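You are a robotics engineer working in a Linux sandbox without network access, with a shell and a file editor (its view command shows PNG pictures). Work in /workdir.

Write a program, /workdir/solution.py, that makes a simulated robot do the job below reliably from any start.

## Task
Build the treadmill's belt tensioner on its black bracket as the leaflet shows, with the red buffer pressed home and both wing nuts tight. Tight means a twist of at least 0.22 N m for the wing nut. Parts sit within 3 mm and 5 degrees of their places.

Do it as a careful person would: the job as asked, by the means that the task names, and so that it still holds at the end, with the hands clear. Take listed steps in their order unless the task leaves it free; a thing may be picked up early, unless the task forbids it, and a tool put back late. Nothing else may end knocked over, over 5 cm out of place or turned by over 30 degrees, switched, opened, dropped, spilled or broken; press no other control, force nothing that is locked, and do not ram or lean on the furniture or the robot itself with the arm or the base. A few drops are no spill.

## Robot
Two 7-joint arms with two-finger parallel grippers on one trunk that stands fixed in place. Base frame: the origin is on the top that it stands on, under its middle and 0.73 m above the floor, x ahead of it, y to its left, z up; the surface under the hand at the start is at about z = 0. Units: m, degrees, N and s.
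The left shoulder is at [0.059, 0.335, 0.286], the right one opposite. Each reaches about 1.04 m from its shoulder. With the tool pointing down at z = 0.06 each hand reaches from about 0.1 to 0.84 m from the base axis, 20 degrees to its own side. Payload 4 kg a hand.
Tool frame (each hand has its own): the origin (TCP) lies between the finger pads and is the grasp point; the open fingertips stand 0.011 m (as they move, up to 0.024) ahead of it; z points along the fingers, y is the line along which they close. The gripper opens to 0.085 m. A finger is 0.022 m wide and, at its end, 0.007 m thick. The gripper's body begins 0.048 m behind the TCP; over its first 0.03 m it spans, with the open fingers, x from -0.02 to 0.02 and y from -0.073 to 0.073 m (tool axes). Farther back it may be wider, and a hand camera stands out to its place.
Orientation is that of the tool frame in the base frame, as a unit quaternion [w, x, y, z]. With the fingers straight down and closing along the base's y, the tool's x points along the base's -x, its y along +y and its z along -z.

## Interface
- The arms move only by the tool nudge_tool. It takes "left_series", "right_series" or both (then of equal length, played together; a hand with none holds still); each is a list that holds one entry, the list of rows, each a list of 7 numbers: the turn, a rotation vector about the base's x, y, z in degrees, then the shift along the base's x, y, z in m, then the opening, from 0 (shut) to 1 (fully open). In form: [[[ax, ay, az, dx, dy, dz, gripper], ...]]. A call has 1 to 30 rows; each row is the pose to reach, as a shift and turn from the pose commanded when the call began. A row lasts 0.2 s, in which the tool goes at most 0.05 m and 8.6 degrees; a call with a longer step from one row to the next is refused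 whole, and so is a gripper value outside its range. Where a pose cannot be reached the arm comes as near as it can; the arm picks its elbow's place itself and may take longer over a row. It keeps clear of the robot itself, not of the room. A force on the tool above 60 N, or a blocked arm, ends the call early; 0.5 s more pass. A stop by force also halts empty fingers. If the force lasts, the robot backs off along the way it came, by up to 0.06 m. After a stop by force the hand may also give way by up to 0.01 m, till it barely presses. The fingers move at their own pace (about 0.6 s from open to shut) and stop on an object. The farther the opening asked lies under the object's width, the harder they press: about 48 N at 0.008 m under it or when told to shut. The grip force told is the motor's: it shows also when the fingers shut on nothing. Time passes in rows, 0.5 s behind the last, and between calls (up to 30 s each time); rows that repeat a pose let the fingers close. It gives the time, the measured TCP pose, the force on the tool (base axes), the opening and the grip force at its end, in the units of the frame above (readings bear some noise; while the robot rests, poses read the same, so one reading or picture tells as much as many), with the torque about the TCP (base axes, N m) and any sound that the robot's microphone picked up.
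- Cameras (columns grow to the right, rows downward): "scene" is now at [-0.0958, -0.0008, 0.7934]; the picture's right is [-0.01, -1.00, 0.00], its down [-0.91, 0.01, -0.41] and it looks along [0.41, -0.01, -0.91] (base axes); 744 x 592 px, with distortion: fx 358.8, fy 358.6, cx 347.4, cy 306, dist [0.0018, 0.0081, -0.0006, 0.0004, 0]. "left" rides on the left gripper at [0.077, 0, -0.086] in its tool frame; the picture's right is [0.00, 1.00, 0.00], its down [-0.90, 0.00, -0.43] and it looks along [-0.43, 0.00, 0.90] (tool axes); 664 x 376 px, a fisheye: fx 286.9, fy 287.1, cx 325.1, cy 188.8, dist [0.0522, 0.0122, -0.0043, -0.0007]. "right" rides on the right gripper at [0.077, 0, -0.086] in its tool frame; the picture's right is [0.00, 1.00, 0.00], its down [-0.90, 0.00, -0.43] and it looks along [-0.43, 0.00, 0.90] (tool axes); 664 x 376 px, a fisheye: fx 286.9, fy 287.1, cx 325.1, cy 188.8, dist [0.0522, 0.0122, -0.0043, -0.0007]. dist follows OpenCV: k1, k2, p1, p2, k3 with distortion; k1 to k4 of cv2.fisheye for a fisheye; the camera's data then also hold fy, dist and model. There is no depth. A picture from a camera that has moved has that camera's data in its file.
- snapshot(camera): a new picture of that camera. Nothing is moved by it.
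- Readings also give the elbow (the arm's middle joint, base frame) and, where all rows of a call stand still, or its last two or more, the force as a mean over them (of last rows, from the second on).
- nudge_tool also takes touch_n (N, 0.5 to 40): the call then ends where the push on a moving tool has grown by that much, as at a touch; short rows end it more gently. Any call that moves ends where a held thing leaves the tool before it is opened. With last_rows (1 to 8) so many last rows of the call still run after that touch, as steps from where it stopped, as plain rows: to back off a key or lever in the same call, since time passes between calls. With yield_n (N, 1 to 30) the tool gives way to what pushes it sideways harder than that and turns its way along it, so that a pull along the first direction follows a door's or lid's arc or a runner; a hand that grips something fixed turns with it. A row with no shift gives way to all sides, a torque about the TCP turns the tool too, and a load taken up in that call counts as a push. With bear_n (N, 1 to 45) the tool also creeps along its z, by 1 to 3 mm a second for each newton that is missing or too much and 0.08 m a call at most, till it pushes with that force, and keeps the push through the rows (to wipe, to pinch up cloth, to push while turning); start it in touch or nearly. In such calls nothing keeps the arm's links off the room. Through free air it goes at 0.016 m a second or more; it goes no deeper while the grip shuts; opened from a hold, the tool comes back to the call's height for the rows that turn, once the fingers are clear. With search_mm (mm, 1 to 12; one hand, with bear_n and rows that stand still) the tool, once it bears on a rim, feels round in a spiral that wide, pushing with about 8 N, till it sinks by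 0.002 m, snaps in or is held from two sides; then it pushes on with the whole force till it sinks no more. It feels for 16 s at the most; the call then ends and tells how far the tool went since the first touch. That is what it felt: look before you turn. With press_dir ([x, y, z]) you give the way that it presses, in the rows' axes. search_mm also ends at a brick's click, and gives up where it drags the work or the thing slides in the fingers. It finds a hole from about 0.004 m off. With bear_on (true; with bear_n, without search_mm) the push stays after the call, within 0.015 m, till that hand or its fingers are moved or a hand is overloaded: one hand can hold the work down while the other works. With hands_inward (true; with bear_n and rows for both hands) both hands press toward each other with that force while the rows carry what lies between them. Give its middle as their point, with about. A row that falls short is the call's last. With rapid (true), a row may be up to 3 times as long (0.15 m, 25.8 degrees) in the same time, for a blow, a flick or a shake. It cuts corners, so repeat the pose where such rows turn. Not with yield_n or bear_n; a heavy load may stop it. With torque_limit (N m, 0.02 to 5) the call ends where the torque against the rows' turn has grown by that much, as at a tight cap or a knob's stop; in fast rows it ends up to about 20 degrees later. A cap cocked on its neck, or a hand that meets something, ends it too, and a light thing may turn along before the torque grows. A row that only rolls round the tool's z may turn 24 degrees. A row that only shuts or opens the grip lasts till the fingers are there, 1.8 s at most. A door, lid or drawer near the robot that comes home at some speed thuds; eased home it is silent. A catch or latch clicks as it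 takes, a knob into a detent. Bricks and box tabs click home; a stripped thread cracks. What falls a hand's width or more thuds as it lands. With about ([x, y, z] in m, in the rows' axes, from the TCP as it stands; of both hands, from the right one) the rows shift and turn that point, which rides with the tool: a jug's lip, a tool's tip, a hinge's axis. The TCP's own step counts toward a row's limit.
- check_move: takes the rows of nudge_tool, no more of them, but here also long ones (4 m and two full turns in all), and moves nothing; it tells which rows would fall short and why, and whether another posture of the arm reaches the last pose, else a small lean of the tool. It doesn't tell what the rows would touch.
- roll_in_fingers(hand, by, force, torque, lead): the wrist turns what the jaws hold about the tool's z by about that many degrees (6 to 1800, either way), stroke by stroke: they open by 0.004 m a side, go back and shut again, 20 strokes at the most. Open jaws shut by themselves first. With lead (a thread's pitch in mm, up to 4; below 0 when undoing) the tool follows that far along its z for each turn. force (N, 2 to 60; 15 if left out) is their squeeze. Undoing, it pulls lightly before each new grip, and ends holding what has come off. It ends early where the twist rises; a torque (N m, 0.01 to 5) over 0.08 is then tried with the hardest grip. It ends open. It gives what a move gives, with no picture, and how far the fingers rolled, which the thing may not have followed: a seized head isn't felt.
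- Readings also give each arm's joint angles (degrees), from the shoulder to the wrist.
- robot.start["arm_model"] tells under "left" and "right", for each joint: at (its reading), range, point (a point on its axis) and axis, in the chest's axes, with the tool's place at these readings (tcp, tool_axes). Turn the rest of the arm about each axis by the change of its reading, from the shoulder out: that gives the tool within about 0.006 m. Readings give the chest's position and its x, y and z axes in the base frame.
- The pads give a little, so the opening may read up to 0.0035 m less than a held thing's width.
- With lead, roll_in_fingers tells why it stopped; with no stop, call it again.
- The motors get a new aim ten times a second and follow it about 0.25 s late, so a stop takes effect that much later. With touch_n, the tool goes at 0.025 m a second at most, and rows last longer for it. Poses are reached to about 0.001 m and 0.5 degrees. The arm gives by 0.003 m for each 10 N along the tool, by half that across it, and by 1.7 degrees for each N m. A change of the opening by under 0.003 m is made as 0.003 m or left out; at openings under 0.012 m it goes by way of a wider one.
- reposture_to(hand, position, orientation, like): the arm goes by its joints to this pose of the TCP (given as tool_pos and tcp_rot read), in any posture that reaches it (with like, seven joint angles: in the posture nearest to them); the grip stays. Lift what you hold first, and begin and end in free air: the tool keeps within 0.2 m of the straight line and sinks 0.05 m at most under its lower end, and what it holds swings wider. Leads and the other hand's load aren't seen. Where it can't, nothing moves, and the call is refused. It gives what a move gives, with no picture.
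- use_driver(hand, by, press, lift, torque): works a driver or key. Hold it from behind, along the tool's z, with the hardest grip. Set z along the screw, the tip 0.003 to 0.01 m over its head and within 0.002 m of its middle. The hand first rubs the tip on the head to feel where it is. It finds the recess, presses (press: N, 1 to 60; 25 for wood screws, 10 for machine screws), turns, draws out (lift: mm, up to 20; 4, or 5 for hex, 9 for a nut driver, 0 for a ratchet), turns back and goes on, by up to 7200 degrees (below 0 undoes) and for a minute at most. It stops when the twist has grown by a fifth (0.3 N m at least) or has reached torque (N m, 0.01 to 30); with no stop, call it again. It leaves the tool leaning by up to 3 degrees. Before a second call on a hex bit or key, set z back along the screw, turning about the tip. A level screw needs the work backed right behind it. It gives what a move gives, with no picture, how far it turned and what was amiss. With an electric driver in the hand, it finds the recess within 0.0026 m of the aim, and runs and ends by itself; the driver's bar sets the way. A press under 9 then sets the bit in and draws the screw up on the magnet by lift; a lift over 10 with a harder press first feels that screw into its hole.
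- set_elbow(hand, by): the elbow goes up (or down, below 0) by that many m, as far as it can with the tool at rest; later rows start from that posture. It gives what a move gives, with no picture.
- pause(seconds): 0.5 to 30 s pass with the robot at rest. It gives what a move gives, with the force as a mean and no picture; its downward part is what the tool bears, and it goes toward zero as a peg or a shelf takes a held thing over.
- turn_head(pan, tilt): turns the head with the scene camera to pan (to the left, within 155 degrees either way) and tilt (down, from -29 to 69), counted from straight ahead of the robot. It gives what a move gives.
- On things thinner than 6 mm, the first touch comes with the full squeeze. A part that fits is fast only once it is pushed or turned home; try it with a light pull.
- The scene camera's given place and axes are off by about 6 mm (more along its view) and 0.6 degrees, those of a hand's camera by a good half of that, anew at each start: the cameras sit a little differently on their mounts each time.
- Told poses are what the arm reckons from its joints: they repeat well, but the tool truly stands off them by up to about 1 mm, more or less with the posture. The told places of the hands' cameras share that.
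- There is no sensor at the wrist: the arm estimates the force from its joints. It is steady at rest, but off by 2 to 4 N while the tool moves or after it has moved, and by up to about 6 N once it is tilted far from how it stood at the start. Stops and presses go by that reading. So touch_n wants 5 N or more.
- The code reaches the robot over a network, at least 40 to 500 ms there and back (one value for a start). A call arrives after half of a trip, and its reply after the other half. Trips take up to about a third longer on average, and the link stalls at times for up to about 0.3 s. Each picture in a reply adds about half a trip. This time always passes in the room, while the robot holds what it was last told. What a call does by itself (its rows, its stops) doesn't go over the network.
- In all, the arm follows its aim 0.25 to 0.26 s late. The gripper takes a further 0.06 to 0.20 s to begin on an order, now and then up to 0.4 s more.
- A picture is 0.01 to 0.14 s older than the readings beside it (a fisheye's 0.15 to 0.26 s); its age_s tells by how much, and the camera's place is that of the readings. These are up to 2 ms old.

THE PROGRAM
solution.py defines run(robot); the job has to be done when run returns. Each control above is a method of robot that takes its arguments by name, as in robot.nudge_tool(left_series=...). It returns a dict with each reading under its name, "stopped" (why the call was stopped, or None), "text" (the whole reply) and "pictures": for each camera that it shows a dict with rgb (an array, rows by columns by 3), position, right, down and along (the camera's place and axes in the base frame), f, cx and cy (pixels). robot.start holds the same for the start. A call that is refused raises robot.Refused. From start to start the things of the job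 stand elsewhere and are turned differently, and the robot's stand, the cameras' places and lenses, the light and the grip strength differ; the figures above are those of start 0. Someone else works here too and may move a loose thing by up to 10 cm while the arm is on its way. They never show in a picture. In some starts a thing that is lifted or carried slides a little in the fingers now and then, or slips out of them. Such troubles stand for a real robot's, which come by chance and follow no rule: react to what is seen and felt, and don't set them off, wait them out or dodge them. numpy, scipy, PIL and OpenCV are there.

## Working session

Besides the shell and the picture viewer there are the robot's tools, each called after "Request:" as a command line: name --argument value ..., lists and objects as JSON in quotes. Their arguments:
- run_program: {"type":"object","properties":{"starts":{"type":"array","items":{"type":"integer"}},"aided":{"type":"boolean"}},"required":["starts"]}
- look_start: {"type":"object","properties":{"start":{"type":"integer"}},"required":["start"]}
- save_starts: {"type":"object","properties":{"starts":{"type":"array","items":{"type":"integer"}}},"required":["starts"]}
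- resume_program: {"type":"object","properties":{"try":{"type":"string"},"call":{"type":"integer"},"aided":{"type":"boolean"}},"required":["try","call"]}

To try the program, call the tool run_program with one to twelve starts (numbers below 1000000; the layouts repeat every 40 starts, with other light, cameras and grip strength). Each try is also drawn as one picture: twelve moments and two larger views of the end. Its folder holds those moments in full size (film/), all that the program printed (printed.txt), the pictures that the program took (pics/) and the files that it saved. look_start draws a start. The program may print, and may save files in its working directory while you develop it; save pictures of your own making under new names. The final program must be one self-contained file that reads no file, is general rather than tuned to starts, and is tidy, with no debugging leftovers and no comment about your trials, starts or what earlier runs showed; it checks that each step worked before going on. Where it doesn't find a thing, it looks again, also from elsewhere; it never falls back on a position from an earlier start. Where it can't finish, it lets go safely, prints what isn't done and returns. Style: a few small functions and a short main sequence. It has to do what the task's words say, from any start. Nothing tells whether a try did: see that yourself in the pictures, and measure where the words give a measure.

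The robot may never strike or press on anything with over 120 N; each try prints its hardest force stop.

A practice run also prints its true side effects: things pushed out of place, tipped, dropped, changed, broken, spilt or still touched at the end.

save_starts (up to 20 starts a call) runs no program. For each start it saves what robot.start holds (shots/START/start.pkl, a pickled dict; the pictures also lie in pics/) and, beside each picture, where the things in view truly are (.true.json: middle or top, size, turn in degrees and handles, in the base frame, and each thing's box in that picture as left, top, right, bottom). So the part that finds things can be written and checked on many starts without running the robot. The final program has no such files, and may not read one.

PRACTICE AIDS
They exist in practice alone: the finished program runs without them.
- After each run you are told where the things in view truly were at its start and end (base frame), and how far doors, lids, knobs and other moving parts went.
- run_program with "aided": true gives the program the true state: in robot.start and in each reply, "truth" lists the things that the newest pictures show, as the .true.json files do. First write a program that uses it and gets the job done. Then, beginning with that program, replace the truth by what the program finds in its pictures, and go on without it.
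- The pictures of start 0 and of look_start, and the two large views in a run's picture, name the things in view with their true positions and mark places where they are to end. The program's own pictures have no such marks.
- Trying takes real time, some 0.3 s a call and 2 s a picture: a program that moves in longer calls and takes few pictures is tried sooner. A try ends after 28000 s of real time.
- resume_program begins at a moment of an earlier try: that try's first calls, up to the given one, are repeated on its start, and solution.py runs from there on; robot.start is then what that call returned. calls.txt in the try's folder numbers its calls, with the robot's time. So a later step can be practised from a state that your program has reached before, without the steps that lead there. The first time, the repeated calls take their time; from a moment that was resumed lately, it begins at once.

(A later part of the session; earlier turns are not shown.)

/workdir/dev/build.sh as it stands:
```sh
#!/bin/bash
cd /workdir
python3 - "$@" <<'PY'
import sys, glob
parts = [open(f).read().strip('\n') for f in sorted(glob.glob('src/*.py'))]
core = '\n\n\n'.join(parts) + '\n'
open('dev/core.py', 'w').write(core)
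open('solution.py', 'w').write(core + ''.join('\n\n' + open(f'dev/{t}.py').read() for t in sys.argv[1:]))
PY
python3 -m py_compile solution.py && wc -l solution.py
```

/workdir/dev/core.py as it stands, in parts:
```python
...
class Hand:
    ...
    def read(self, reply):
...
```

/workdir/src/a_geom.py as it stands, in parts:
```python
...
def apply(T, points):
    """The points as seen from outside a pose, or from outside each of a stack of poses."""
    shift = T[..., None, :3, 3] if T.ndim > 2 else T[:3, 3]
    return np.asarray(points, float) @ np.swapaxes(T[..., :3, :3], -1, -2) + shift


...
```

```bash
cd /workdir && cat src/g_hand.py src/h_find.py
```

```text
# ------------------------------------------------------------------------------------------------ hands

UPPER_ARM, FOREARM, WRIST = 421.0, 314.0, 309.5


def between(a, b, share):
    return placed(pose(turn=share * turn_of(b @ inv(a))) @ a, a[:3, 3] + share * (b[:3, 3] - a[:3, 3]))


def in_rows(goals, step=48):
    """Poses that lead straight from goal to goal, by at most a step in each row."""
    poses = []
    for a, b in pairwise(goals):
        count = 1 + int(max(norm((b - a)[:3, 3]) / step, norm(turn_of(b @ inv(a))) / 8.4))
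        poses += [between(a, b, (k + 1) / count) for k in range(count)]
    return poses


def lean_and_yaw(tool):
    lean = swing(-UP, tool[:3, 2])
    return lean, heading(-(pose(turn=-lean) @ tool)[:2, 0])


def upright_tool(x, y, z, yaw=180):
    return pose((x, y, z)) @ rot_z(yaw) @ DOWN


class Hand:
    """One arm with its gripper and camera. It keeps track of the pose that was commanded last."""

    def __init__(self, robot, name):
        self.robot, self.name = robot, name
        self.side = 1 if name == "left" else -1
        self.shoulder = 1000 * np.add(robot.start["chest position"], robot.start["arm_model"][name]["point"][1])
        self.home, self.rest = upright_tool(340, 130 * self.side, 180), upright_tool(300, 700 * self.side, 350)
        self.mount, self.opening, self.load = MOUNT, OPEN, np.zeros((0, 3))
        self.read(robot.start)
        self.aim = self.pose

    def read(self, reply):
        self.pose = pose(np.multiply(reply[self.name + "_tool_pos"], 1000),
                         Rotation.from_quat(np.roll(reply[self.name + "_tcp_rot"], -1)).as_rotvec(degrees=True))
        self.force = np.array(reply[self.name + "_contact_force"])
        self.torque = np.array(reply[self.name + "_wrist_torque"])
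        self.gap = 1000 * reply[self.name + "_finger_gap"]
        self.joints = reply[self.name + "_joint angles"]
        return reply["stopped"] or ("out of reach" if "out of reach" in reply["text"] else None)

    def series(self, poses):
        """The rows for a run of poses, counted from the aim."""
        rows, last = [], np.zeros(3)
        for T in poses:
            turn = turn_of(T @ inv(self.aim))
            last = turn - 360 * unit(turn) if norm(turn - last) > 180 else turn
            rows.append(np.r_[last, (T - self.aim)[:3, 3] / 1000, self.opening / OPEN].tolist())
        return {self.name + "_series": [rows]}

    def play(self, poses, **options):
        """Goes through the poses, a row each. Tells why it stopped short, if it did."""
        for first in range(0, len(poses), 30):
            rows = poses[first:first + 30]
            stopped = self.read(self.robot.nudge_tool(**self.series(rows), **options))
            if stopped and "line" in stopped:
                way = unit((rows[-1] - self.aim)[:3, 3])
                self.aim = pose(way * (way @ (self.pose - self.aim)[:3, 3])) @ self.aim
            else:
                self.aim = self.pose if stopped else rows[-1]
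            if stopped:
                return stopped
        return None

    def move(self, *goals, step=48, rest=0, opening=None, **options):
        self.opening = self.opening if opening is None else min(opening, OPEN)
        poses = in_rows([self.aim, *goals], step) or [self.aim]
        return self.play(poses + poses[-1:] * rest, **options)

    def look(self):
        return View(self.robot.snapshot(camera=self.name)["pictures"][self.name], self.gap, self.mount)

    def straighten(self):
        """Goes to its place of rest in the usual posture: elbow up, and the wrist in the middle of its range."""
        self.move(lifted(self.aim, max(0, 350 - self.aim[2, 3])))
        stopped = self.read(self.robot.reposture_to(
            hand=self.name, position=(self.rest[:3, 3] / 1000).tolist(),
            orientation=np.roll(Rotation.from_matrix(self.rest[:3, :3]).as_quat(), 1).tolist(),
            like=[-heading(self.rest[:3, 3] - self.shoulder), 20, 0, 80, 0, 80, 0]))
        self.aim = self.pose if stopped else self.rest

    def is_twisted(self):
        return self.joints[1] < 0 or abs(self.joints[2]) > 65

    def posture(self, tools):
        """With the elbow up: the wrist's distance from the shoulder, its bend and its roll."""
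        ahead, outward = tools[..., :3, 2], tools[..., :3, 0]
        span = tools[..., :3, 3] - WRIST * ahead - self.shoulder
        length, along = norm(span)[..., None], unit(span)
        to_elbow = (UPPER_ARM ** 2 - FOREARM ** 2 + length ** 2) / (2 * length)
        rise = np.sqrt(np.maximum(UPPER_ARM ** 2 - to_elbow ** 2, 0))
        forearm = unit(span - to_elbow * along - rise * unit(UP - along * along[..., 2:]))
        back = unit(np.cross(forearm, np.cross(UP, along)))
        back = back - (dot(back, ahead) / (1.001 + dot(forearm, ahead)))[..., None] * (forearm + ahead)
        roll = np.arctan2(dot(np.cross(back, outward), ahead), dot(back, outward))
        return length[..., 0], angle_between(forearm, ahead), np.degrees(roll)

    def strain(self, tools):
        """For each pose, a cost for being awkward to reach; infinite where it is out of reach."""
        length, bend, roll = self.posture(tools)
        cost = (roll / 55) ** 2 + np.maximum(abs(length - 470) - 160, 0) / 8 + np.maximum(bend - 90, 0) / 3
        reached = (length > 256) & (length < 712) & (bend < 110) & (abs(roll) < 140)
        return np.where(reached, cost + (lean_of(tools) / 12) ** 2, np.inf)

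    def points(self):
        return np.vstack([*hull(round(self.gap)), *hull(round(max(self.gap, self.opening))), self.load])

    def arc(self, start, goal, height):
        """Poses that lead up to a height, round the arm's own foot and down to the goal."""
        ends = [lifted(T, max(0, height - apply(T, self.points())[:, 2].min())) for T in (start, goal)]
        (lean0, yaw0), (lean1, yaw1) = (lean_and_yaw(T) for T in ends)
        wrists = [apply(T, (0, 0, -WRIST)) - self.shoulder for T in ends]
        roll0, roll1 = self.posture(np.array(ends))[2]
        expected = wrap(heading(wrists[1]) - heading(wrists[0])) - (roll1 - roll0)
        yaw = expected + wrap(yaw1 - yaw0 - expected)
        nearest = min(290, *(norm(wrist[:2]) for wrist in wrists))
        poses = [ends[0]]
        for share in np.linspace(0, 1, 2 + int(max(norm(wrists[1] - wrists[0]) / 140, abs(yaw) / 50)))[1:-1]:
            T = pose(turn=lean0 + share * (lean1 - lean0)) @ rot_z(yaw0 + share * yaw) @ DOWN
            wrist = wrists[0] + share * (wrists[1] - wrists[0])
            wrist[:2] *= max(1, nearest / norm(wrist[:2]))
            x, y, _ = self.shoulder + wrist + WRIST * T[:3, 2]
            poses.append(placed(T, (x, y, ends[0][2, 3] + share * (ends[1][2, 3] - ends[0][2, 3]))))
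        return poses + [ends[1], goal]

    def routes(self, start, goal, relief):
        """Yields ways to the goal that pass well above everything: straight ones first, then by way of home."""
        for stops, height in product(([], [self.home]), (105, 135, 190, 280)):
            poses = [T for a, b in pairwise([start, *stops, goal]) for T in self.arc(a, b, height)]
            if relief.is_well_clear(in_rows(poses[:-1]), self.points()).all():
                yield poses

    def can_follow(self, poses):
        try:
            return "short" not in self.robot.check_move(**self.series(poses))["text"]
        except self.robot.Refused:
            return False

    def travel(self, goal, relief, then=()):
        """Goes to the goal, if it can get there and on through the poses that follow."""
        for poses in islice(self.routes(self.aim, goal, relief), 5):
            if self.can_follow([*poses, *then]):
                if self.move(*poses, rest=2):
                    raise Trouble(f"the {self.name} hand was stopped on its way")
                return True
        return False
# ---------------------------------------------------------------------------------------------- finding

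BOARD_COLOUR = (0.78, 0.68, 0.5)
COLOURS = {  # lowest and highest hue, saturation and brightness
    "black": ((0, 0, 0), (360, 1, 0.35)), "grey": ((0, 0, 0.35), (360, 0.19, 9)),
    "red": ((345, 0.5, 0.15), (12, 1, 9)), "orange": ((12, 0.45, 0.5), (27, 1, 9)),
    "yellow": ((33, 0.6, 0.1), (60, 1, 9)), "blue": ((190, 0.45, 0.15), (230, 1, 9)),
}
LOOKS = {  # colour and radius from above, in the order in which the parts are sought
    "arm": ("blue", 66), "guide": ("yellow", 40), "pulley": ("grey", 27), "buffer": ("red", 13),
    "bearing": ("orange", 13), "bush": ("yellow", 15), "spacer": ("yellow", 9), "washer": ("grey", 12),
    "nut": ("grey", 14),
}
RESTS = {  # the ways in which a part may lie
    "arm": [rot_x(roll) @ rot_y(pitch) for roll, pitch in ((0, 0), (0, 13), (0, -13), (20, 0), (-20, 0), (90, 0), (-90, 0))],
    "guide": [rot_y(0), rot_y(90), rot_x(90)],
    "nut": [rot_y(0), rot_y(180), *(rot_x(90) @ rot_z(roll) for roll in (-18, 0, 18))],
    **{kind: [rot_y(tilt) for tilt in (0, 28, 100, 180)] for kind in ("bush", "buffer")},
    **{kind: [rot_y(tilt) for tilt in (0, 28, 90)] for kind in ("pulley", "bearing", "spacer")},
    "washer": [rot_y(0), rot_y(28)],
}
ROUND = ("bush", "buffer", "pulley", "bearing", "spacer", "washer")
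EITHER_WAY_UP = ("pulley", "bearing", "spacer", "washer")
LEVELS = np.array([0, 9, 17])
ON_TABLE = (20, 20, 0.01, 0.01, 0.01, 20)


class Part:
    def __init__(self, kind, T):
        self.kind, self.shape, self.pose = kind, SHAPES[kind], T

    def __iter__(self):
        return iter((self.shape, self.pose))

    @property
    def middle(self):
        return apply(self.pose, self.shape.middle)


def turned(shape, T, turn):
    """A pose turned about the middle of its shape."""
    middle = apply(T, shape.middle)
    return pose(middle, turn) @ pose(-middle) @ T


def resting(shape, turn, level):
    """The pose, turned like this, that has its middle over the origin and its lowest point at a level."""
    T = placed(turn, -turn[:3, :3] @ shape.middle)
    return lifted(T, level - apply(T, shape.corners)[:, 2].min())


def shows_holes(T, views):
    """Above zero where the pictures show the guide's holes in the bottom face that this pose gives it."""
    spots, score = apply(T, [(0, y, 0) for y in (24, -24, 16, -16, 31, -31)]), 0
    for view in views:
        facing = dot(unit(view.eye - T[:3, 3]), -T[:3, 2])
        if facing > 0.35 and view.shows(spots).all():
            holes, inner, outer = view.colours(spots)[:, :2].sum(1).reshape(3, 2)
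            score += facing * (0.87 - (holes / np.minimum(inner, outer)).mean()) / norm(view.eye - T[:3, 3])
    return score


def tidied(kind, T, views):
    """Of the poses that look alike, the one that is upright if it can be, and has a level y axis if it is round."""
    shape = SHAPES[kind]
    flipped = turned(shape, T, 180 * T[:3, 1])
    if kind == "guide":
        return max(T, flipped, key=lambda T: shows_holes(T, views) + 1e-4 * T[2, 2])
    T = flipped if kind in EITHER_WAY_UP and T[2, 2] < 0 else T
    return T @ rot_z(heading(T[2])) if kind in ROUND else T


def fit_lying(kind, middle, views, reach=8, level=11):
    """The pose of a part that lies about a place and a level, and how well the pictures agree with it."""
    shape = SHAPES[kind]
    guesses = [pose(middle) @ rot_z(yaw) @ resting(shape, rest, level - middle[2]) for rest in RESTS[kind]
               for yaw in range(0, 1 if kind in ROUND and abs(rest[2, 2]) > 0.99 else 360, 15)]
    blur = max(1, 10 * shape.radius / norm(views[0].eye - middle))
    T, quality = scan(shape, guesses, views, (reach + shape.radius / 8, reach + shape.radius / 8, 13), blur)
    T = T @ rot_z(heading(T[2])) if kind in ROUND else T
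    axis = abs(T[2, :3]).argmax()
    square = refine(shape, turned(shape, T, swing(T[:3, axis] * T[2, axis], UP)), views, LEVEL, (2, 2, 1.5, 1.5))
    if agreement(shape, square, views) > quality - 0.025:
        T = square
    drops = LEVELS - apply(T, shape.corners)[:, 2].min()
    drop = drops[abs(drops).argmin()]
    return lifted(T, drop if abs(drop) < 3 else 0), quality


def fit_held(part, views):
    """Where a part sits in the hand: about where it was taken, unless the pictures clearly show that it has slid."""
    views = [view.from_hand() for view in views]
    firm = refine(part.shape, part.grip, views, (1.5, 0.3, 0.4, 0.7, 1, 0.7))
    guesses = [pose((0, 0, 18), (0, angle, 0)) @ pose((0, 0, -18)) @ part.grip for angle in range(-40, 41, 4)]
    slid, quality = scan(part.shape, guesses, views, (10, 1, 10), 1, (4, 0.5, 4, 2, 5, 2))
    firmness = agreement(part.shape, firm, views)
    trace("held", part.kind, inv(part.grip) @ firm, firmness, inv(part.grip) @ slid, quality)
    return (slid, quality) if quality > firmness + 0.06 else (firm, firmness)


class Overview:
    """Pictures from above, laid onto planes over the table to look for patches of colour."""

    def __init__(self, views):
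        self.views = views
        self.places = np.moveaxis(np.mgrid[5:22:8, -50:520:2, -640:640:2], 0, -1)[..., [1, 2, 0]]
        self.pixels = [np.float32(view.project(self.places)) for view in views]
        self.area = 1
        self.weights = [self.worth(view, self.places[1]) for view in views]

    @staticmethod
    def worth(view, places):
        return (330 / norm(places - view.eye)) ** 4

    def best_views(self, place, things):
        views = [view.among(things) for view in self.views]
        around = place + 15 * np.vstack([np.eye(3), -np.eye(3)[:2], np.zeros(3)])
        return sorted(views, key=lambda view: -self.worth(view, place) * view.shows(around).mean() ** 2)[:3]

    def patches(self, colour, radius, things):
        """The places that look most like a patch of this colour and size, best first."""
        low, high = np.array(COLOURS[colour])
        found, total = 0, 0.15
        for view, pixels, weight in zip(self.views, self.pixels, self.weights):
            hsv, free = cv2.cvtColor(view.rgb * view.balance, cv2.COLOR_RGB2HSV), view.among(things).unblocked()
            match = ((hsv[..., 0] - low[0]) % 360 <= (high[0] - low[0] - 1e-3) % 360) & (hsv >= low)[..., 1:].all(-1) & (hsv <= high)[..., 1:].all(-1)
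            both = np.float32(np.dstack([match * free, free]))
            match, free = np.moveaxis([cv2.remap(both, plane, None, cv2.INTER_LINEAR) for plane in pixels], -1, 0)
            found, total = found + weight * match, total + weight * free
        off = 2 * norm(np.moveaxis(np.mgrid[-45:46, -45:46], 0, -1))
        inner, outer = off <= radius, (off > radius + 6) & (off < radius + 20)
        scores = np.array([cv2.filter2D(plane, -1, inner / inner.sum() - outer / outer.sum()) for plane in self.area * found / total])
        least = max(0.04, 0.45 * scores.max())
        while scores.max() > least:
            place = self.places[np.unravel_index(scores.argmax(), scores.shape)]
            yield place, scores.max()
            scores[:, norm((self.places[0] - place)[..., :2]) < 1.3 * radius + 4] = 0

    def find_board(self):
        """The pose of the board, which has the bracket at its origin."""
        whole, fits = Shape(SHAPES["bracket"].solids + PLATE.solids + BOARD.solids[:1], spacing=4), []
        for place, _ in islice(self.patches("black", 66, [(TRUNK, np.eye(4))]), 2):
            guesses = [pose((*place[:2], 17)) @ rot_z(yaw) @ pose(-PLATE.middle * (1, 1, 0)) for yaw in range(0, 360, 5)]
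            fits.append(scan(whole, guesses, self.best_views(place, []), (30, 30, 0), 3, ON_TABLE))
        if not fits or max(quality for _, quality in fits) < 0.4:
            raise Trouble("the bracket is not to be seen")
        return refine(BOARD, max(fits, key=lambda fit: fit[1])[0], self.views, ON_TABLE)

    def keep_to(self, board):
        """Limits the search to the board's surroundings, and balances the pictures by its colour."""
        wood = apply(board, list(product(range(-250, 370, 15), range(70, 235, 15), [-8])))
        for view in self.views:
            alike = [other for other in self.views if other.mount is view.mount and other.shows(wood).any()]
            view.balance = np.float32(BOARD_COLOUR / np.median(np.vstack(
                [other.colours(wood[other.shows(wood)]) for other in alike]), 0))
        self.area = box(-430, 540, -400, 236, -99, 99).distance(apply(inv(board), self.places[0])) < 0

    def find_parts(self, kinds, things):
        """The parts of these kinds, as far as they are to be seen among the things that are known."""
        parts = []
        for kind in sorted(set(kinds), key=list(LOOKS).index):
            fits = []
            for place, score in islice(self.patches(*LOOKS[kind], things + parts), kinds.count(kind) + 2):
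                views = self.best_views(place, things + parts)
                T, quality = fit_lying(kind, place, views)
                if quality > 0.5:
                    fits.append((quality * score ** 0.4, Part(kind, tidied(kind, T, self.views))))
            parts += [part for _, part in sorted(fits, key=lambda fit: -fit[0])[:kinds.count(kind)]]
        return parts
```

```bash
cd /workdir && cat src/i_plan.py src/j_job.py
```

```text
# --------------------------------------------------------------------------------------------- planning

Step = namedtuple("Step", "kind base x z entry straddle")
STEPS = [  # where each part sits on its base, how far above that it engages, and the opening that presses it
    Step("bush", "bracket", 0, 0, 20, 13), Step("buffer", "bracket", 50, 0, 21, 0), Step("arm", "bracket", 0, 8, 14, 22),
    Step("washer", "bracket", 0, 22, 21, 13), Step("nut", "bracket", 0, 26, 17, None),
    Step("spacer", "arm", 95, 12, 40, 13), Step("bearing", "arm", 95, 24, 28, 14), Step("pulley", "arm", 95, 24, 9, 34),
    Step("bearing", "arm", 95, 43, 9, 14), Step("washer", "arm", 95, 52, 22, 13), Step("nut", "arm", 95, 56, 18, None),
    Step("guide", "bracket", 138, 0, 25, 20),
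]
THREAD, PITCH = 7, 1.25

Faces = namedtuple("Faces", "width low high tips headings places twists", defaults=(range(0, 360, 15), (0,), (0,)))
FACES = {  # where a part can be held: how wide it is between which heights, and how far down the fingertips go
    "bush": [Faces(18, 8, 22, 9), Faces(30, 0, 8, 1)], "buffer": [Faces(16, 8, 23, 9), Faces(26, 0, 8, 1)],
    "washer": [Faces(25, 0, 4, 0.5)], "spacer": [Faces(18, 0, 12, 1.5)], "bearing": [Faces(30, 0, 9, 4)],
    "pulley": [Faces(55, 0, 28, 0.5)],
    "arm": [Faces(36, 0, 12, 1.5, (0, 180), (-5, 5, 15, 25, 40, 55, 70, 105))],
    "nut": [Faces(16, 0, 10, 2, (0, 180)), Faces(39, 11, 18, 6.5, (90, 270), twists=(-18, 0, 18))],
    "guide": [Faces(72, 32, 62, 37, (0, 180)), Faces(72, 0, 30, 5, (0, 180)), Faces(18, 32, 62, 37, (90, 270))],
}
Hold = namedtuple("Hold", "cost grip width")
Goals = namedtuple("Goals", "poses costs lean on_seat")


def covered(faces, poses):
    """How long a stretch of the faces lies between the pads, for poses of the faces in the tool frame."""
    lines = list(product((-1, 1), (-1.4, 0, 1.4), np.linspace(faces.low, faces.high, 9)))
    points = apply(poses, [(x, side * faces.width / 2, z) for side, x, z in lines])
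    behind = fingertip(faces.width) - points[..., 2]
    inside = (abs(points[..., 0]) < 10.7) & (behind > 0.2) & (behind < 36)
    return inside.reshape(-1, 2, 27).mean(2).min(1) * (faces.high - faces.low)


def holds_on(faces, part, hand, relief):
    """The ways of taking a part by some faces; the fingers go as far down as their surroundings allow."""
    middle = (faces.low + faces.high) / 2
    frames = chain(part.pose, [pose((x, 0, 0)) for x in faces.places], [rot_z(a) for a in faces.headings])
    ways = chain([pose((0, 0, middle), (0, 0, a)) for a in faces.twists], [rot_y(a) for a in range(0, 360, 10)],
                 [pose((x, 0, middle - faces.tips - fingertip(faces.width))) for x in (0, -3.5, 3.5, -7, 7)])
    tools, frames = chain(frames, ways), np.repeat(frames, len(ways), 0)
    keep = (lean_of(tools) < 62) & np.isfinite(hand.strain(tools))
    tools, frames = tools[keep], frames[keep]
    tools[:, 2, 3] += np.maximum(0.4 - relief.room(tools, closing_fingers(faces.width), 2), 0)
    rests = inv(tools) @ frames
    stretch = covered(faces, rests)
    costs = (40 / np.clip(stretch, 0.1, 14) + 0.4 * abs(apply(rests, (0, 0, middle))[:, 0, 0])
             + 0.1 * norm(apply(tools, (0, 0, 18))[:, 0] - part.middle) + hand.strain(tools) + hand.strain(lifted(tools, 90)))
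    keep = (stretch > 1) & np.isfinite(costs)
    costs = costs[keep] + relief.crowding(tools[keep], faces.width)
    return [Hold(cost, inv(tool) @ part.pose, faces.width) for cost, tool in zip(costs, tools[keep]) if cost < np.inf]


def seat_goals(step, seat, lean):
    """The poses in which a part may be let go on its seat."""
    yaws = {"arm": [0], "guide": [0, 180]}.get(step.kind, range(0, 360, 15))
    drops = [drop + THREAD * (step.kind == "nut") for drop in (0, 3, 6, 12)]
    drops = [drop for drop in drops if drop < step.entry - 3.5]
    poses = chain([lifted(seat, drop) for drop in drops], [rot_z(yaw) for yaw in yaws])
    return Goals(poses, 2.0 * np.repeat(drops, len(yaws)), lean, True)


def board_goals(part, turns, board, fitters, relief):
    """The poses, turned in one of these ways, in which a part may be laid on the board for a hand that can fit it."""
    spots = apply(board, list(product(range(-230, 350, 20), range(-50, 210, 20), [-8])))
    strains = np.min([hand.strain(chain([pose(spot) for spot in spots], upright_tool(0, 0, 25))) for hand in fitters], 0)
    poses = chain([pose(spot) for spot in spots], [resting(part.shape, turn, 0) for turn in turns])
    costs = np.repeat(strains + norm(spots - apply(board, (55, 130, 0))) / 15, len(turns))
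    on_board = (BOARD.solids[0].distance(apply(inv(board) @ poses, part.shape.corners[::5]) * (1, 1, 0) - 12 * UP) < 0).all(1)
    keep = on_board & np.isfinite(costs)
    poses, costs = poses[keep], costs[keep]
    costs += np.where(relief.room(poses, part.shape.points, 14) > -0.5, 0, np.inf)
    costs += 15 * (relief.room(poses, part.shape.points, 30) < -0.5)
    best = [k for k in np.argsort(costs)[:360] if costs[k] < np.inf]
    return Goals(poses[best], costs[best], 62, False)


def best_goals(hand, hold, goals, relief):
    """The best few of the goals for a part that is held in this way, with their costs."""
    tools = goals.poses @ inv(hold.grip)
    costs = goals.costs + hand.strain(tools) + hand.strain(lifted(tools, 80))
    if goals.on_seat:
        costs += 1.5 * np.maximum(norm((apply(tools, (0, 0, 18))[:, 0] - goals.poses[:, :3, 3])[:, :2]) - 16, 0)
    best = np.array([k for k in np.argsort(costs)[:60] if costs[k] < np.inf and lean_of(tools[k]) < goals.lean], int)
    costs = costs[best] + relief.crowding(tools[best], hold.width)
    return [(costs[k], goals.poses[best[k]]) for k in np.argsort(costs)[:4] if costs[k] < np.inf]


def ranked_plans(hands, holds, goals, relief):
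    """The cheapest ways of taking a part to one of the goals, as (cost, hand, hold, goal)."""
    plans = []
    for hand, extra in hands.items() if len(goals.poses) else ():
        leans = [lean_of(goals.poses[0] @ inv(hold.grip)) for hold in holds[hand]]
        order = np.argsort([hold.cost + 2 * (lean / 12) ** 2 for hold, lean in zip(holds[hand], leans)])
        found = ((holds[hand][k], cost, goal) for k in [k for k in order if leans[k] < goals.lean][:250]
                 for cost, goal in best_goals(hand, holds[hand][k], goals, relief)[:1])
        plans += [(extra + hold.cost + cost, hand, hold, goal) for hold, cost, goal in islice(found, 40)]
    return sorted(plans, key=lambda plan: plan[0])


def sights(hand, part, relief):
    """Pairs of poses from which a hand can have a close look at a part, best first."""
    leans = [rot_x(0)] + [rot_z(a) @ rot_x(lean) @ rot_z(-a) for lean in (18, 36) for a in range(0, 360, 45)]
    tools = chain(pose(part.middle), leans, [rot_z(yaw) @ DOWN for yaw in range(0, 360, 30)],
                  [pose((-50, 0, -distance)) for distance in (100, 130, 170)])
    pairs = tools[:, None] @ [pose((0, side * (50 + 0.4 * part.shape.radius), 0)) for side in (-1, 1)]
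    costs = hand.strain(pairs).mean(1) + norm(tools[:, :3, 3] - part.middle) / 8
    return [pairs[k] for k in np.argsort(costs) if costs[k] < np.inf and relief.is_well_clear(pairs[k], hand.points()).all()]
# ------------------------------------------------------------------------------------------ the assembly

SURVEY = [(370, 450, 0), (370, 120, 0), (210, 120, 15), (240, 520, 15)]
PECKS = [(0, 0)] + [apply(rot_z(a), (radius, 0, 0))[:2] for radius, step in ((0.9, 60), (1.8, 30)) for a in range(0, 360, step)]


class Missing(Trouble):
    """A part is not where it was thought to be."""


class Job:
    """What is known of the table, and the things that the hands do on it."""

    def __init__(self, robot):
        self.hands = [Hand(robot, "right"), Hand(robot, "left")]
        self.ground, self.board = Relief([(TRUNK, np.eye(4))]), None
        self.loose, self.fitted, self.views, self.surveys = [], [], [], 0

    def things(self, but=None):
        return [part for part in self.fitted + self.loose if part is not but]

    def relief(self, but=None):
        return Relief(self.things(but), self.ground)

    def base(self, step):
        return next(part for part in self.fitted if part.kind == step.base)

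    def seat(self, step):
        return self.base(step).pose @ pose((step.x, 0, step.z))

    def park(self, hand):
        if not np.allclose(hand.aim, hand.rest) and (hand.is_twisted() or not hand.travel(hand.rest, self.relief())):
            hand.straighten()

    def use(self, hand):
        """Makes room for a hand, and sees to it that its arm is in the usual posture."""
        for other in self.hands:
            if other is not hand:
                self.park(other)
        if hand.is_twisted():
            hand.straighten()

    def survey(self):
        """Looks over the table with both hands, from other places each time, for the parts that are still needed."""
        shift, self.views = np.array([(0, 0), (-30, -50), (-15, 60)][self.surveys % 3]), []
        for hand in self.hands:
            self.use(hand)
            hand.opening = OPEN
            poses = [upright_tool(x, hand.side * y, 275) @ rot_y(-lean) for x, y, lean in SURVEY + np.r_[shift, 0]]
            views = [hand.look() for T in poses if hand.travel(T, self.relief())]
            hand.mount = find_mount(views) if hand.mount is MOUNT else hand.mount
            for view in views:
                view.mount = hand.mount
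            self.views += views
        self.surveys += 1
        overview = Overview(self.views)
        if self.board is None:
            self.board = overview.find_board()
            self.ground = Relief([(shape, self.board) for shape in (BOARD, PLATE, WALL)], self.ground)
            self.fitted = [Part("bracket", self.board)]
        overview.keep_to(self.board)
        self.loose = overview.find_parts([step.kind for step in STEPS[len(self.fitted) - 1:]],
                                         [(TRUNK, np.eye(4)), *self.fitted])
        trace("survey", self.board, *(f"{p.kind} {np.round(p.middle)}" for p in self.loose))

    def goal_sets(self, part, step, seat_too=True):
        """Yields where a part may go next, the best kind of place first."""
        seat, relief = self.seat(step), self.relief(but=part)
        above = chain(pose(seat[:3, 3]), [upright_tool(0, 0, 25, yaw) for yaw in (120, 180, 240)])
        fitters = [hand for hand in self.hands if hand.strain(above).min() < np.inf] or self.hands
        yaws = [rot_z(yaw) for yaw in range(0, 360, 30)]
        if seat_too:
            yield seat_goals(step, seat, 16)
        yield board_goals(part, yaws, self.board, fitters, relief)
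        if seat_too and part.kind not in ("buffer", "arm", "guide"):
            yield seat_goals(step, seat, 56)
        lying = part.pose if abs(part.pose[2, 2]) < 0.5 else rot_x(90) if part.kind == "arm" else rot_y(90)
        turns = [rot_z(way - heading(lying[:3, 2])) @ lying for way in (60, 90, 120, -60, -90, -120)]
        yield board_goals(part, turns, self.board, fitters, relief)

    def plans(self, part, step, favourite):
        """Yields ways of bringing a part nearer to its seat, best first."""
        relief = self.relief()
        holds = {hand: [hold for faces in FACES[part.kind] for hold in holds_on(faces, part, hand, relief)]
                 for hand in self.hands}
        hands = {hand: 0 if hand is favourite else 8 for hand in self.hands}
        for goals in self.goal_sets(part, step):
            yield from ranked_plans(hands, holds, goals, self.relief(but=part))[:18:3]

    def inspect(self, hand, part):
        """Has a close look at a loose part, to know just how it lies. Tells whether the hand got there."""
        self.use(hand)
        hand.opening, relief = OPEN, self.relief()
        for first, second in sights(hand, part, relief)[:12:2]:
            if hand.travel(first, relief, [second]):
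                views = [hand.look()]
                hand.move(second, rest=2)
                views = [view.among(self.things(but=part)) for view in (*views, hand.look())]
                level = max(11, apply(part.pose, part.shape.corners)[:, 2].min() - 6)
                T, quality = fit_lying(part.kind, part.middle, views, level=level)
                trace("inspect", hand.name, part.kind, part.pose, T, quality)
                if quality < 0.58:
                    raise Missing(f"the {part.kind} is no longer where it was")
                part.pose = tidied(part.kind, T, views + self.views)
                return True
        return False

    def fetch(self, step):
        """Finds the part for a step and takes it up. Gives the hand, the part and how it is held."""
        parts = [part for part in self.loose if part.kind == step.kind]
        if not parts:
            raise Missing(f"no {step.kind} is to be seen")
        part = min(parts, key=lambda part: norm(part.middle - self.seat(step)[:3, 3]))
        active = max(self.hands, key=lambda hand: norm((hand.aim - hand.rest)[:3, 3]))
        likely = [hand for _, hand, _, _ in islice(self.plans(part, step, active), 1)]
        looker = next((hand for hand in likely + self.hands if self.inspect(hand, part)), None)
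        for cost, hand, hold, goal in self.plans(part, step, looker):
            self.use(hand)
            hand.opening = min(hold.width + PLAY, OPEN)
            tool = part.pose @ inv(hold.grip)
            onward = next(hand.routes(tool, goal @ inv(hold.grip), self.relief(but=part)), None)
            clear = apply(part.pose, part.shape.corners)[:, 2].max() - apply(tool, hull(hold.width)[0])[:, 2].min()
            if onward and hand.travel(lifted(tool, clear + 8), self.relief(), [tool, *onward]):
                trace("plan", hand.name, cost, hold.width, "lean", lean_of(tool), "then", lean_of(goal @ inv(hold.grip)), goal)
                self.grip(hand, part, hold)
                return hand, part, hold
        raise Trouble(f"the {step.kind} cannot be taken as it lies")

    def grip(self, hand, part, hold):
        tool = part.pose @ inv(hold.grip)
        hand.move(lifted(tool, -0.5), step=4, touch_n=9)
        trace("down", (hand.pose - tool)[:3, 3], hand.force)
        if hand.pose[2, 3] < tool[2, 3] + 2:
            hand.move(opening=0, rest=2)
            trace("grip", hand.gap, hand.force)
            part.grip = hold.grip
            if abs(hand.gap + 1 - hold.width) < 4 and not hand.move(lifted(hand.aim, 25), step=10):
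                hand.load = apply(part.grip, part.shape.points)
                return
        self.let_go(hand, hold.width)
        raise Trouble(f"the fingers did not get hold of the {part.kind}")

    def let_go(self, hand, width, rise=30):
        hand.move(opening=width + PLAY, rest=1)
        hand.load = np.zeros((0, 3))
        hand.move(lifted(hand.aim, rise), step=15)

    def hover(self, hand, part, hold, goal, step):
        """Brings a held part over a goal, and looks how it is held and where its seat is. Gives the goal as seen."""
        relief, views = self.relief(but=part), []
        tool = goal @ inv(part.grip)
        over = lifted(tool, 26 - relief.room([goal], part.shape.points, 2)[0])
        for shift in ((-50, 0, 0), (0, 50, 0), (0, -50, 0), (0, 0, 0)) if step else ():
            if hand.travel(lifted(pose(tool[:3, :3] @ shift * (1, 1, 0)) @ over, 25), relief, [over, tool]):
                views.append(hand.look())
                break
        if not hand.travel(over, relief, [tool]):
            return None
        views.append(hand.look())
        if hand.gap < hold.width - 6:
            raise Missing(f"the {part.kind} has slipped out of the fingers")
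        part.grip, _ = fit_held(part, views)
        hand.load = apply(part.grip, part.shape.points)
        if step:
            base = self.base(step)
            views = [view.among([*self.things(but=base), (part.shape, view.tool @ part.grip)]) for view in views]
            before = base.pose
            base.pose = refine(base.shape, before, views, (3, 3, 0.3, 0.01, 0.01, 1.5), (7, 5, 4, 3, 2, 2, 1.5, 1.5))
            trace("base", inv(before) @ base.pose, agreement(base.shape, base.pose, views))
            goal = base.pose @ inv(before) @ goal
        return goal

    def insert(self, hand, part, goal, step):
        """Lowers a held part onto its pin, and feels round where it does not go on at once. Tells whether it is on."""
        tool = goal @ inv(part.grip)
        engaged = tool[2, 3] + self.seat(step)[2, 3] + step.entry - 2.5 - goal[2, 3]
        hand.move(lifted(tool, hand.aim[2, 3] - tool[2, 3] - 21), step=10, rest=1)
        for shift in PECKS:
            target = pose((*shift, -1)) @ tool
            if any(shift):
                hand.move(lifted(target, hand.aim[2, 3] + 2.5 - target[2, 3]), rest=1)
            hand.move(target, step=2, touch_n=7)
            trace("peck", np.array(shift), (hand.pose - tool)[:3, 3], hand.force, hand.gap)
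            if hand.pose[2, 3] < engaged:
                break
        else:
            hand.move(lifted(hand.aim, 10), step=10)
            return False
        if hand.pose[2, 3] > tool[2, 3] + 1.5 and step.kind != "nut":
            hand.move(lifted(target, -8), step=2, touch_n=28)
            trace("push", (hand.pose - tool)[:3, 3], hand.force, hand.gap)
        return True

    def deliver(self, hand, part, hold, step):
        """Puts a held part on its seat, or else on the board, to be taken anew. Tells whether it is on its seat."""
        for attempt in range(6):
            relief, hold = self.relief(but=part), hold._replace(grip=part.grip)
            options = ((goals, goal) for goals in self.goal_sets(part, step, seat_too=attempt < 3)
                       for _, goal in best_goals(hand, hold, goals, relief))
            for goals, goal in options:
                goal = self.hover(hand, part, hold, goal, step if goals.on_seat else None)
                if goal is not None:
                    break
            else:
                break
            tool = goal @ inv(part.grip)
            if lean_of(tool) > goals.lean + 5 or relief.crowding(lifted(tool, 2)[None], hold.width)[0] == np.inf:
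                continue
            if not goals.on_seat:
                hand.move(lifted(tool, 5), step=10, rest=1)
                hand.move(lifted(tool, -3), step=1.5, touch_n=6)
                trace("laid", (hand.pose - tool)[:3, 3], hand.force)
            elif not self.insert(hand, part, goal, step):
                continue
            part.pose = hand.pose @ part.grip
            self.let_go(hand, hold.width, 12 + part.shape.middle[2] * 2 * (part.kind != "arm"))
            return goals.on_seat
        raise Trouble(f"there is nowhere to put the {part.kind}")

    def press(self, hand, part, step):
        """Presses a part home with the fingertips, and checks by their height that it is there."""
        seat, relief = self.seat(step), self.relief(but=part)
        top = 12 if part.kind == "arm" else 2 * part.shape.middle[2]
        above = max(part.pose[2, 3] - seat[2, 3], 0) + 7
        tools = chain(pose(seat[:3, 3]), [upright_tool(0, 0, top + fingertip(step.straddle), yaw) for yaw in
                                          lean_and_yaw(hand.aim)[1] + np.arange(0, 360, 15)])
        costs = hand.strain(tools) + angle_between(tools[:, :3, 0], hand.aim[:3, 0]) / 2
        tool = tools[np.argmin(costs + 100 * (relief.room(tools, hull(step.straddle)[1], 7) < 3))]
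        if lean_of(hand.aim) > 16 or angle_between(tool[:3, 0], hand.aim[:3, 0]) > 20:
            if not hand.travel(lifted(tool, above + 5), relief, [tool]):
                raise Trouble(f"the {part.kind} cannot be reached to be pressed")
        hand.move(lifted(tool, above + 5), step=10, rest=1)
        hand.move(opening=step.straddle, rest=1)
        hand.move(lifted(tool, -15), step=2, touch_n=40)
        high = hand.pose[2, 3] - tool[2, 3]
        trace("press", high, hand.force, hand.gap)
        hand.move(lifted(tool, max(high, 0) + 10), step=5)
        hand.move(opening=step.straddle + PLAY, rest=1)
        part.pose = lifted(seat, max(high, 0))
        if high < -2.5:
            raise Missing(f"the {part.kind} is not on its pin")
        if high > 1.5:
            raise Trouble(f"the {part.kind} does not go home")
        part.pose = seat

    def tighten(self, hand, nut, step):
        """Screws a wing nut down by its hub, half a turn at a stroke, till it is tight."""
        seat = self.seat(step)
        tools = chain(pose(seat[:3, 3]), [upright_tool(0, 0, 2 + fingertip(16), heading(nut.pose[:3, 0]) + a) for a in (0, 180)])
        rolls = hand.posture(tools)[2]
        k = np.argmin(abs(rolls + 50))
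        tool, turn, height = tools[k], 90 - rolls[k], THREAD
        hand.opening = 48
        if not hand.travel(lifted(tool, height + 22), self.relief(but=nut)):
            raise Trouble("the wing nut cannot be reached")
        hand.move(lifted(tool, height), step=4, touch_n=9)
        for stroke in range(24):
            hand.move(opening=0, rest=2)
            if abs(hand.gap - 16) > 3:
                self.let_go(hand, 48 - PLAY)
                raise Missing("the wing nut is not on its thread")
            angles = np.linspace(0, turn, 2 + int(turn / 23))[1:]
            heights = np.maximum(height - 0.7 - angles / 360 * PITCH, -0.5)
            stopped = hand.play([lifted(tool @ rot_z(a), h) for a, h in zip(angles, heights)], torque_limit=0.5)
            if stopped:
                hand.move(rest=2)
            trace("stroke", stroke, hand.gap, hand.force, hand.torque, hand.pose[2, 3] - tool[2, 3])
            if stopped and abs(hand.torque[2]) > 0.45:
                self.let_go(hand, 48 - PLAY)
                nut.pose = placed(rot_z(lean_and_yaw(hand.aim)[1]), seat[:3, 3])
                return
            tool = placed(rot_z(lean_and_yaw(hand.aim)[1]) @ DOWN, tool[:3, 3])
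            height = max(height - turn / 360 * PITCH * (not stopped), 0)
            hand.move(opening=48, rest=2)
            hand.play([lifted(tool @ rot_z(-22.5 * k), height) for k in range(1, 9)] )
            tool = tool @ rot_z(-180)
            turn = 90 - hand.posture(tool)[2]
        self.let_go(hand, 48 - PLAY)
        raise Trouble("the wing nut does not get tight")

    def install(self, step):
        """Does one step of the leaflet, with further tries where something goes wrong."""
        lost = False
        for _ in range(9):
            try:
                if lost or self.board is None:
                    self.survey()
                lost = False
                hand, part, hold = self.fetch(step)
                if self.deliver(hand, part, hold, step):
                    (self.tighten if step.kind == "nut" else self.press)(hand, part, step)
                    self.loose.remove(part)
                    self.fitted.append(part)
                    trace("FITTED", step.kind)
                    return True
            except Trouble as trouble:
                print(f"{step.kind}: {trouble}")
                lost = isinstance(trouble, Missing) or any(len(hand.load) for hand in self.hands)
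                for hand in self.hands:
                    hand.load = np.zeros((0, 3))
        return False


def run(robot):
    job = Job(robot)
    for hand in job.hands:
        hand.straighten()
    for number, step in enumerate(STEPS):
        if not job.install(step):
            print("Not done:", ", ".join(step.kind for step in STEPS[number:]))
            break
    for hand in job.hands:
        job.park(hand)
```

```bash
cd /workdir && cat dev/e4.py dev/tools.py dev/data.py dev/t_log.py dev/t_dev.py dev/truth.py; nproc; free -g
```

```text
from data import *
ref=pickle.load(open('ref.pkl','rb'))
for run in RUNS[int(sys.argv[1])::int(sys.argv[2])]:
    d=dataset(run); t0=time.time()
    class R: start=calls(run)[0][2]
    job=Job(R); job.board=d['board']; job.ground=Relief([(s,job.board) for s in (BOARD,PLATE,WALL)],job.ground); job.fitted=[Part('bracket',job.board)]
    for k,c,vs in d['close']:
        if k!='bracket':
            T,q=fit_lying(k,c,vs); job.loose.append(Part(k,tidied(k,T,vs+d['survey'])))
    s=run[9:]+f' {time.time()-t0:.0f}s'; t0=time.time(); fav=job.hands[1]
    for step in STEPS:
        part=min((p for p in job.loose if p.kind==step.kind),key=lambda p:norm(p.middle-job.seat(step)[:3,3]))
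        s+=' | '+step.kind[:3]
        for _ in range(4):
            for cost,hand,hold,goal in job.plans(part,step,fav):
                tool=part.pose@inv(hold.grip); hand.opening=hand.gap=min(hold.width+PLAY,OPEN)
                if next(hand.routes(tool,goal@inv(hold.grip),job.relief(but=part)),None) and next(hand.routes(hand.rest,tool,job.relief()),None): break
            else: s+=' NONE'; break
            fav=hand; seat=norm((goal-job.seat(step))[:2,3])<1
            s+=f" {hand.name[0].upper()}{cost:.0f}"+(f":{lean_of(tool):.0f}>{lean_of(goal@inv(hold.grip)):.0f}" if max(lean_of(tool),lean_of(goal@inv(hold.grip)))>1 else '')+('' if seat else 'b')+(f'^{(goal-job.seat(step))[2,3]:.0f}' if seat and step.kind!='nut' and (goal-job.seat(step))[2,3]>1 else '')
            part.pose=tidied(part.kind,goal,[]) if part.kind!='guide' else goal
            if seat: break
        part.pose=job.seat(step); job.loose.remove(part); job.fitted.append(part)
    print(s,f'{time.time()-t0:.0f}s',flush=True)
import sys, pickle, time
sys.path.insert(0, '/workdir/dev')
from core import *
import core
core.trace = lambda *a: None
np.set_printoptions(suppress=True, precision=2, linewidth=170)
def load(run, name='log.pkl'):
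    return pickle.load(open(f'/workdir/runs/{run}/{name}', 'rb'))
def err(mount):
    E = inv(MOUNT) @ mount
    return np.r_[E[:3, 3], turn_of(E)]
def show(T):
    return f'{T[:3, 3]} tilt {angle_between(T[:3, 2], UP):.1f} az {heading(T[:3, 2]):.0f} yaw {heading(T[:3, 0]):.1f}'
def overlay(v, items, centre, half=45, s=4, text=''):
    c = np.round(v.project(np.array(centre, float))).astype(int)
    im = cv2.getRectSubPix((v.rgb[:, :, ::-1] * 255).astype(np.uint8), (2 * half + 1, 2 * half + 1), (float(c[0]), float(c[1])))
    im = cv2.resize(im, None, fx=s, fy=s, interpolation=cv2.INTER_CUBIC)
    for shape, T in items:
        for u in (v.outline(shape, T)[1] - c + half + .5) * s - .5:
            cv2.circle(im, tuple(int(k) for k in np.round(u)), 1 if s > 2.5 else 0, (255, 0, 255), -1)
    cv2.putText(im, text, (3, 13), 0, 0.45, (0, 255, 255), 1)
    return im
def grid(ims, cols, out='/tmp/s.png'):
    h, w = max(i.shape[0] for i in ims), max(i.shape[1] for i in ims)
    ims = [np.pad(i, ((0, h - i.shape[0]), (0, w - i.shape[1]), (0, 0))) for i in ims]
    while len(ims) % cols: ims.append(0 * ims[0])
    cv2.imwrite(out, np.vstack([np.hstack(ims[i:i + cols]) for i in range(0, len(ims), cols)]))
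def calls(run):
    out = []
    with open(f'/workdir/runs/{run}/calls.pkl', 'rb') as f:
        while True:
            try: out.append(pickle.load(f))
            except EOFError: return out
from tools import *
import glob, os
NAMES = {'pivot bush': 'bush', 'stop buffer': 'buffer', 'swing arm': 'arm', 'axle spacer': 'spacer', 'idler pulley': 'pulley', 'belt guide': 'guide', 'wing nut': 'nut', 'thick washer': 'washer', 'ball bearing': 'bearing'}
RUNS = sorted(r.split('/')[-1] for r in glob.glob('/workdir/runs/014_*'))
def dataset(run):
    d = load(run, 'data.pkl'); cache_file = f'/tmp/mounts_{run}.pkl'
    if os.path.exists(cache_file): mounts = pickle.load(open(cache_file, 'rb'))
    else:
        mounts = {h: find_mount([View(p, g) for tag, n, p, g, _ in d['log'] if tag == 'survey' and n == h]) for h in ('left', 'right')}
        pickle.dump(mounts, open(cache_file, 'wb'))
    views = [(tag, View(p, g, mounts[n])) for tag, n, p, g, _ in d['log']]
    d['survey'] = [v for tag, v in views if tag == 'survey']
    close = [(tag, v) for tag, v in views if tag != 'survey']
    d['close'] = [(a[0][0], a[0][1], [a[1], b[1]]) for a, b in zip(close[::2], close[1::2])]
    d['parts'] = [(NAMES[t['name']], 1000 * np.array(t['centre']), t) for t in d['truth'] if t['name'] in NAMES]
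    d['mounts'] = mounts
    return d
import pickle, time, os
np.set_printoptions(suppress=True, precision=2, linewidth=170)
class Logged:
    """Development only: records every call and reply."""
    def __init__(self, robot):
        self.robot, self.start, self.Refused = robot, robot.start, robot.Refused
        self.file = open('calls.pkl', 'wb'); self.truth = {}; self.n = 0; self.clock = 0
        self.note('start', {}, dict(robot.start))
    def note(self, name, args, reply):
        pickle.dump((name, args, reply), self.file); self.file.flush()
        if isinstance(reply, dict):
            self.clock = reply.get('clock', self.clock)
            for t in reply.get('truth') or []:
                self.truth[(t['name'], round(t['centre'][0], 2), round(t['centre'][1], 2))] = t
    def __getattr__(self, name):
        def call(**args):
            self.n += 1
            try: reply = getattr(self.robot, name)(**args)
            except self.Refused as e:
                print('REFUSED', name, e); self.note(name, args, str(e)); raise
            self.note(name, args, dict(reply))
            if name == 'check_move' and 'short' in reply['text']: print('   check:', reply['text'][:260].replace('\n', ' '))
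            if reply.get('stopped') and 'touch' not in reply['stopped'][:40]: print('   STOP', self.n, name, reply['stopped'][:300])
            return reply
        return call
ROBOT = None
def short(x):
    if isinstance(x, np.ndarray) and x.shape == (4, 4):
        return '<' + short(x[:3, 3]) + ' ' + short(turn_of(x)) + '>'
    if isinstance(x, np.ndarray): return ','.join(f'{v:.1f}' for v in x)
    return f'{x:.2f}' if isinstance(x, (float, np.floating)) else str(x)
TRACE = open('trace.txt', 'w')
def trace(*args):
    print(f'{ROBOT.n} {ROBOT.clock:.0f}s', *map(short, args), file=TRACE, flush=True)
import builtins
def print(*args, **kw):
    if kw: return builtins.print(*args, **kw)
    trace('!', *args)
    if not str(args[0]).startswith('  '): builtins.print(ROBOT.n, *args)
plain_run = run
def run(robot):
    global ROBOT
    ROBOT = Logged(robot); t0 = time.time()
    try: plain_run(ROBOT)
    finally: trace('end real', time.time() - t0, 'cpu', time.process_time())
import json, numpy as np
def things(i):
    out=[]
    for c in ('scene','left','right'):
        for th in json.load(open(f'/workdir/shots/{i}/pics/000_{c}.true.json'))['things']:
            if not any(o['name']==th['name'] and np.allclose(o['centre'],th['centre'],atol=0.002) for o in out): out.append(th)
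    return out
2
               total        used        free      shared  buff/cache   available
Mem:               3           0           3           0           0           3
Swap:              0           0           0
```

View /workdir/start0/pics/000_scene.png

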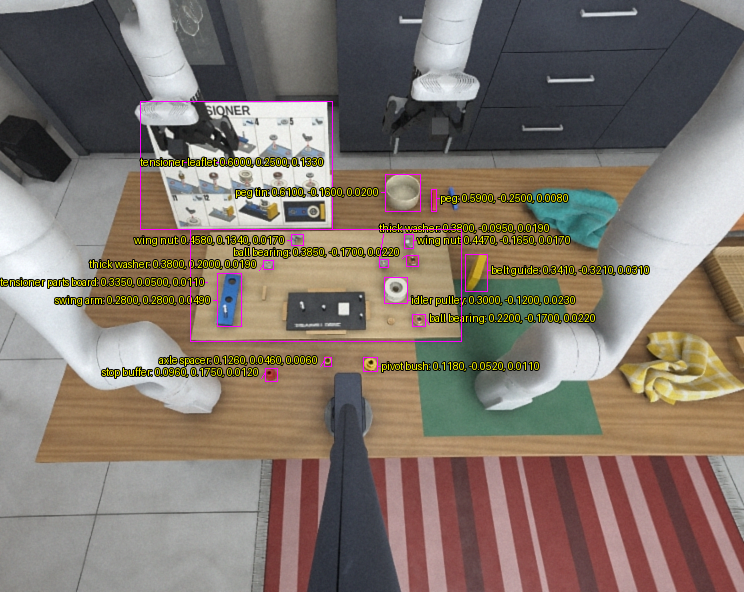

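```bash
cd /workdir && python3 - <<'E'
import re
p='src/a_geom.py'; s=open(p).read()
s=s.replace("shift = T[..., None, :3, 3] if T.ndim > 2 else T[:3, 3]","shift = T[..., None, :3, 3] if np.ndim(points) > 1 else T[..., :3, 3]")
open(p,'w').write(s)
p='src/i_plan.py'; s=open(p).read()
s=s.replace("apply(rests, (0, 0, middle))[:, 0, 0]","apply(rests, (0, 0, middle))[:, 0]").replace("apply(tools, (0, 0, 18))[:, 0]","apply(tools, (0, 0, 18))")
open(p,'w').write(s)
E
dev/build.sh t_log t_dev; export OMP_NUM_THREADS=1; (dev/py e4.py 0 2 > /tmp/a0.txt 2>&1 & dev/py e4.py 1 2 > /tmp/a1.txt 2>&1; wait); cat /tmp/a0.txt /tmp/a1.txt
```

```text
1329 solution.py
42 9s | bus L17:10>10 | buf R56:10>30b R7 | arm L42 | was L22:2>10 | nut L27 | spa L19 | bea L12 | pul L15:10>10 | bea L18b L18b L18b L18b | was L23:9>0 | nut L80:50>40b L23 | gui L80:40>50b L16 23s
50 8s | bus L19:10>10 | buf R27:10>10 | arm R27:8>10 | was R23:10>0 | nut R102:35>60b R22 | spa R31 | bea L25 | pul L16:10>10 | bea L19b L18b L18b L18b | was L22:9>0 | nut L82:40>50b L22 | gui L94:30>60b L77:50>40b L12 27s
54 8s | bus R47:2>30b R15 | buf R11 | arm R19 | was R23:12>0 | nut R34:5>5b R30:5>5b R30:5>5b R30:5>5b | spa R16b L94:30>60b L19 | bea L20:10>10 | pul L16:10>10 | bea R26b R18b R18b R18b | was R27:10>0 | nut L114:61>30b L24 | gui L84:40>50b L14 28s
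63 8s | bus L26:10>10 | buf L20:10>10 | arm L39:16>20b R28:10>10 | was L38:6>10 | nut L90:30>60b L32:10>10 | spa R76:10>40b R21:10>10 | bea R17 | pul R16:10>10 | bea R22b R22b R22b R22b | was R22:5>0 | nut R90:50>40b R26:10>10 | gui R18:10>10 20s
70 8s | bus R45:27>10 | buf R5 | arm R22:5>0 | was R23:10>0 | nut R99:36>60b R22 | spa L30 | bea L20 | pul L16:10>10 | bea L21:10>10b L18b L18b L18b | was L23:9>0 | nut L79:40>50b L22 | gui L22:10>10 18s
77 8s | bus R41:22>10 | buf R15:10>10 | arm L79:10>10 | was L22:1>10 | nut L27:10>10b L83:50>40b L23 | spa L96:40>50b L18 | bea L41:10>10 | pul L15:10>10 | bea R26b R17b R17b R17b | was R28:3>10^3 | nut R80:50>40b R26:10>10 | gui R24:10>10b L19 22s
47 9s | bus L16:10>10 | buf R19 | arm R27 | was R22:9>0 | nut R28:3>3b R28:3>3b R28:3>3b R28:3>3b | spa R21:10>10 | bea L26 | pul L16:10>10 | bea L23:10>10b L18b L18b L18b | was L24:10>0 | nut R112:50>40b R23 | gui R89:38>60b R16 26s
51 8s | bus R29:9>10 | buf R21:10>10 | arm R21:10>10 | was R24:10>10 | nut L96:52>40b L24 | spa L22:10>10 | bea L17 | pul L22:3>10 | bea L18b L18b L18b L18b | was L22:8>0 | nut L17:7>7b L100:37>60b L22 | gui L15 22s
60 8s | bus L16:10>10 | buf R19 | arm NONE | was R23:10>0 | nut R108:32>60b R22 | spa L27 | bea L19 | pul L16:10>10 | bea L21:10>10b L18b L18b L18b | was L22:9>0 | nut L81:50>40b L23 | gui R58:30>30b R20:10>10 21s
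69 8s | bus R28 | buf R35:8>30b R9 | arm NONE | was R23:10>0 | nut R95:33>60b R22 | spa R21 | bea L26 | pul L21:12>0 | bea R22b R18b R18b R18b | was R24:10>0 | nut R20:10>10b R84:30>60b R22 | gui R23:10>10 23s
75 8s | bus R23 | buf R11 | arm L41 | was L22:3>10 | nut L27:10>10b L84:30>60b L22 | spa L19:5>0 | bea L17 | pul L16:10>10 | bea L20b L18b L18b L18b | was L23:8>0 | nut R28b L91:50>40b L23 | gui L15 21s
79 8s | bus R24:10>10 | buf R13 | arm R19:7>0 | was R23:10>0 | nut L114:40>50 | spa L24 | bea L30:10>10 | pul L20:10>10 | bea R25b R17b R17b R17b | was R28:3>10^3 | nut R82:50>40b R26:10>10 | gui R52:30>30b L22 19s
```

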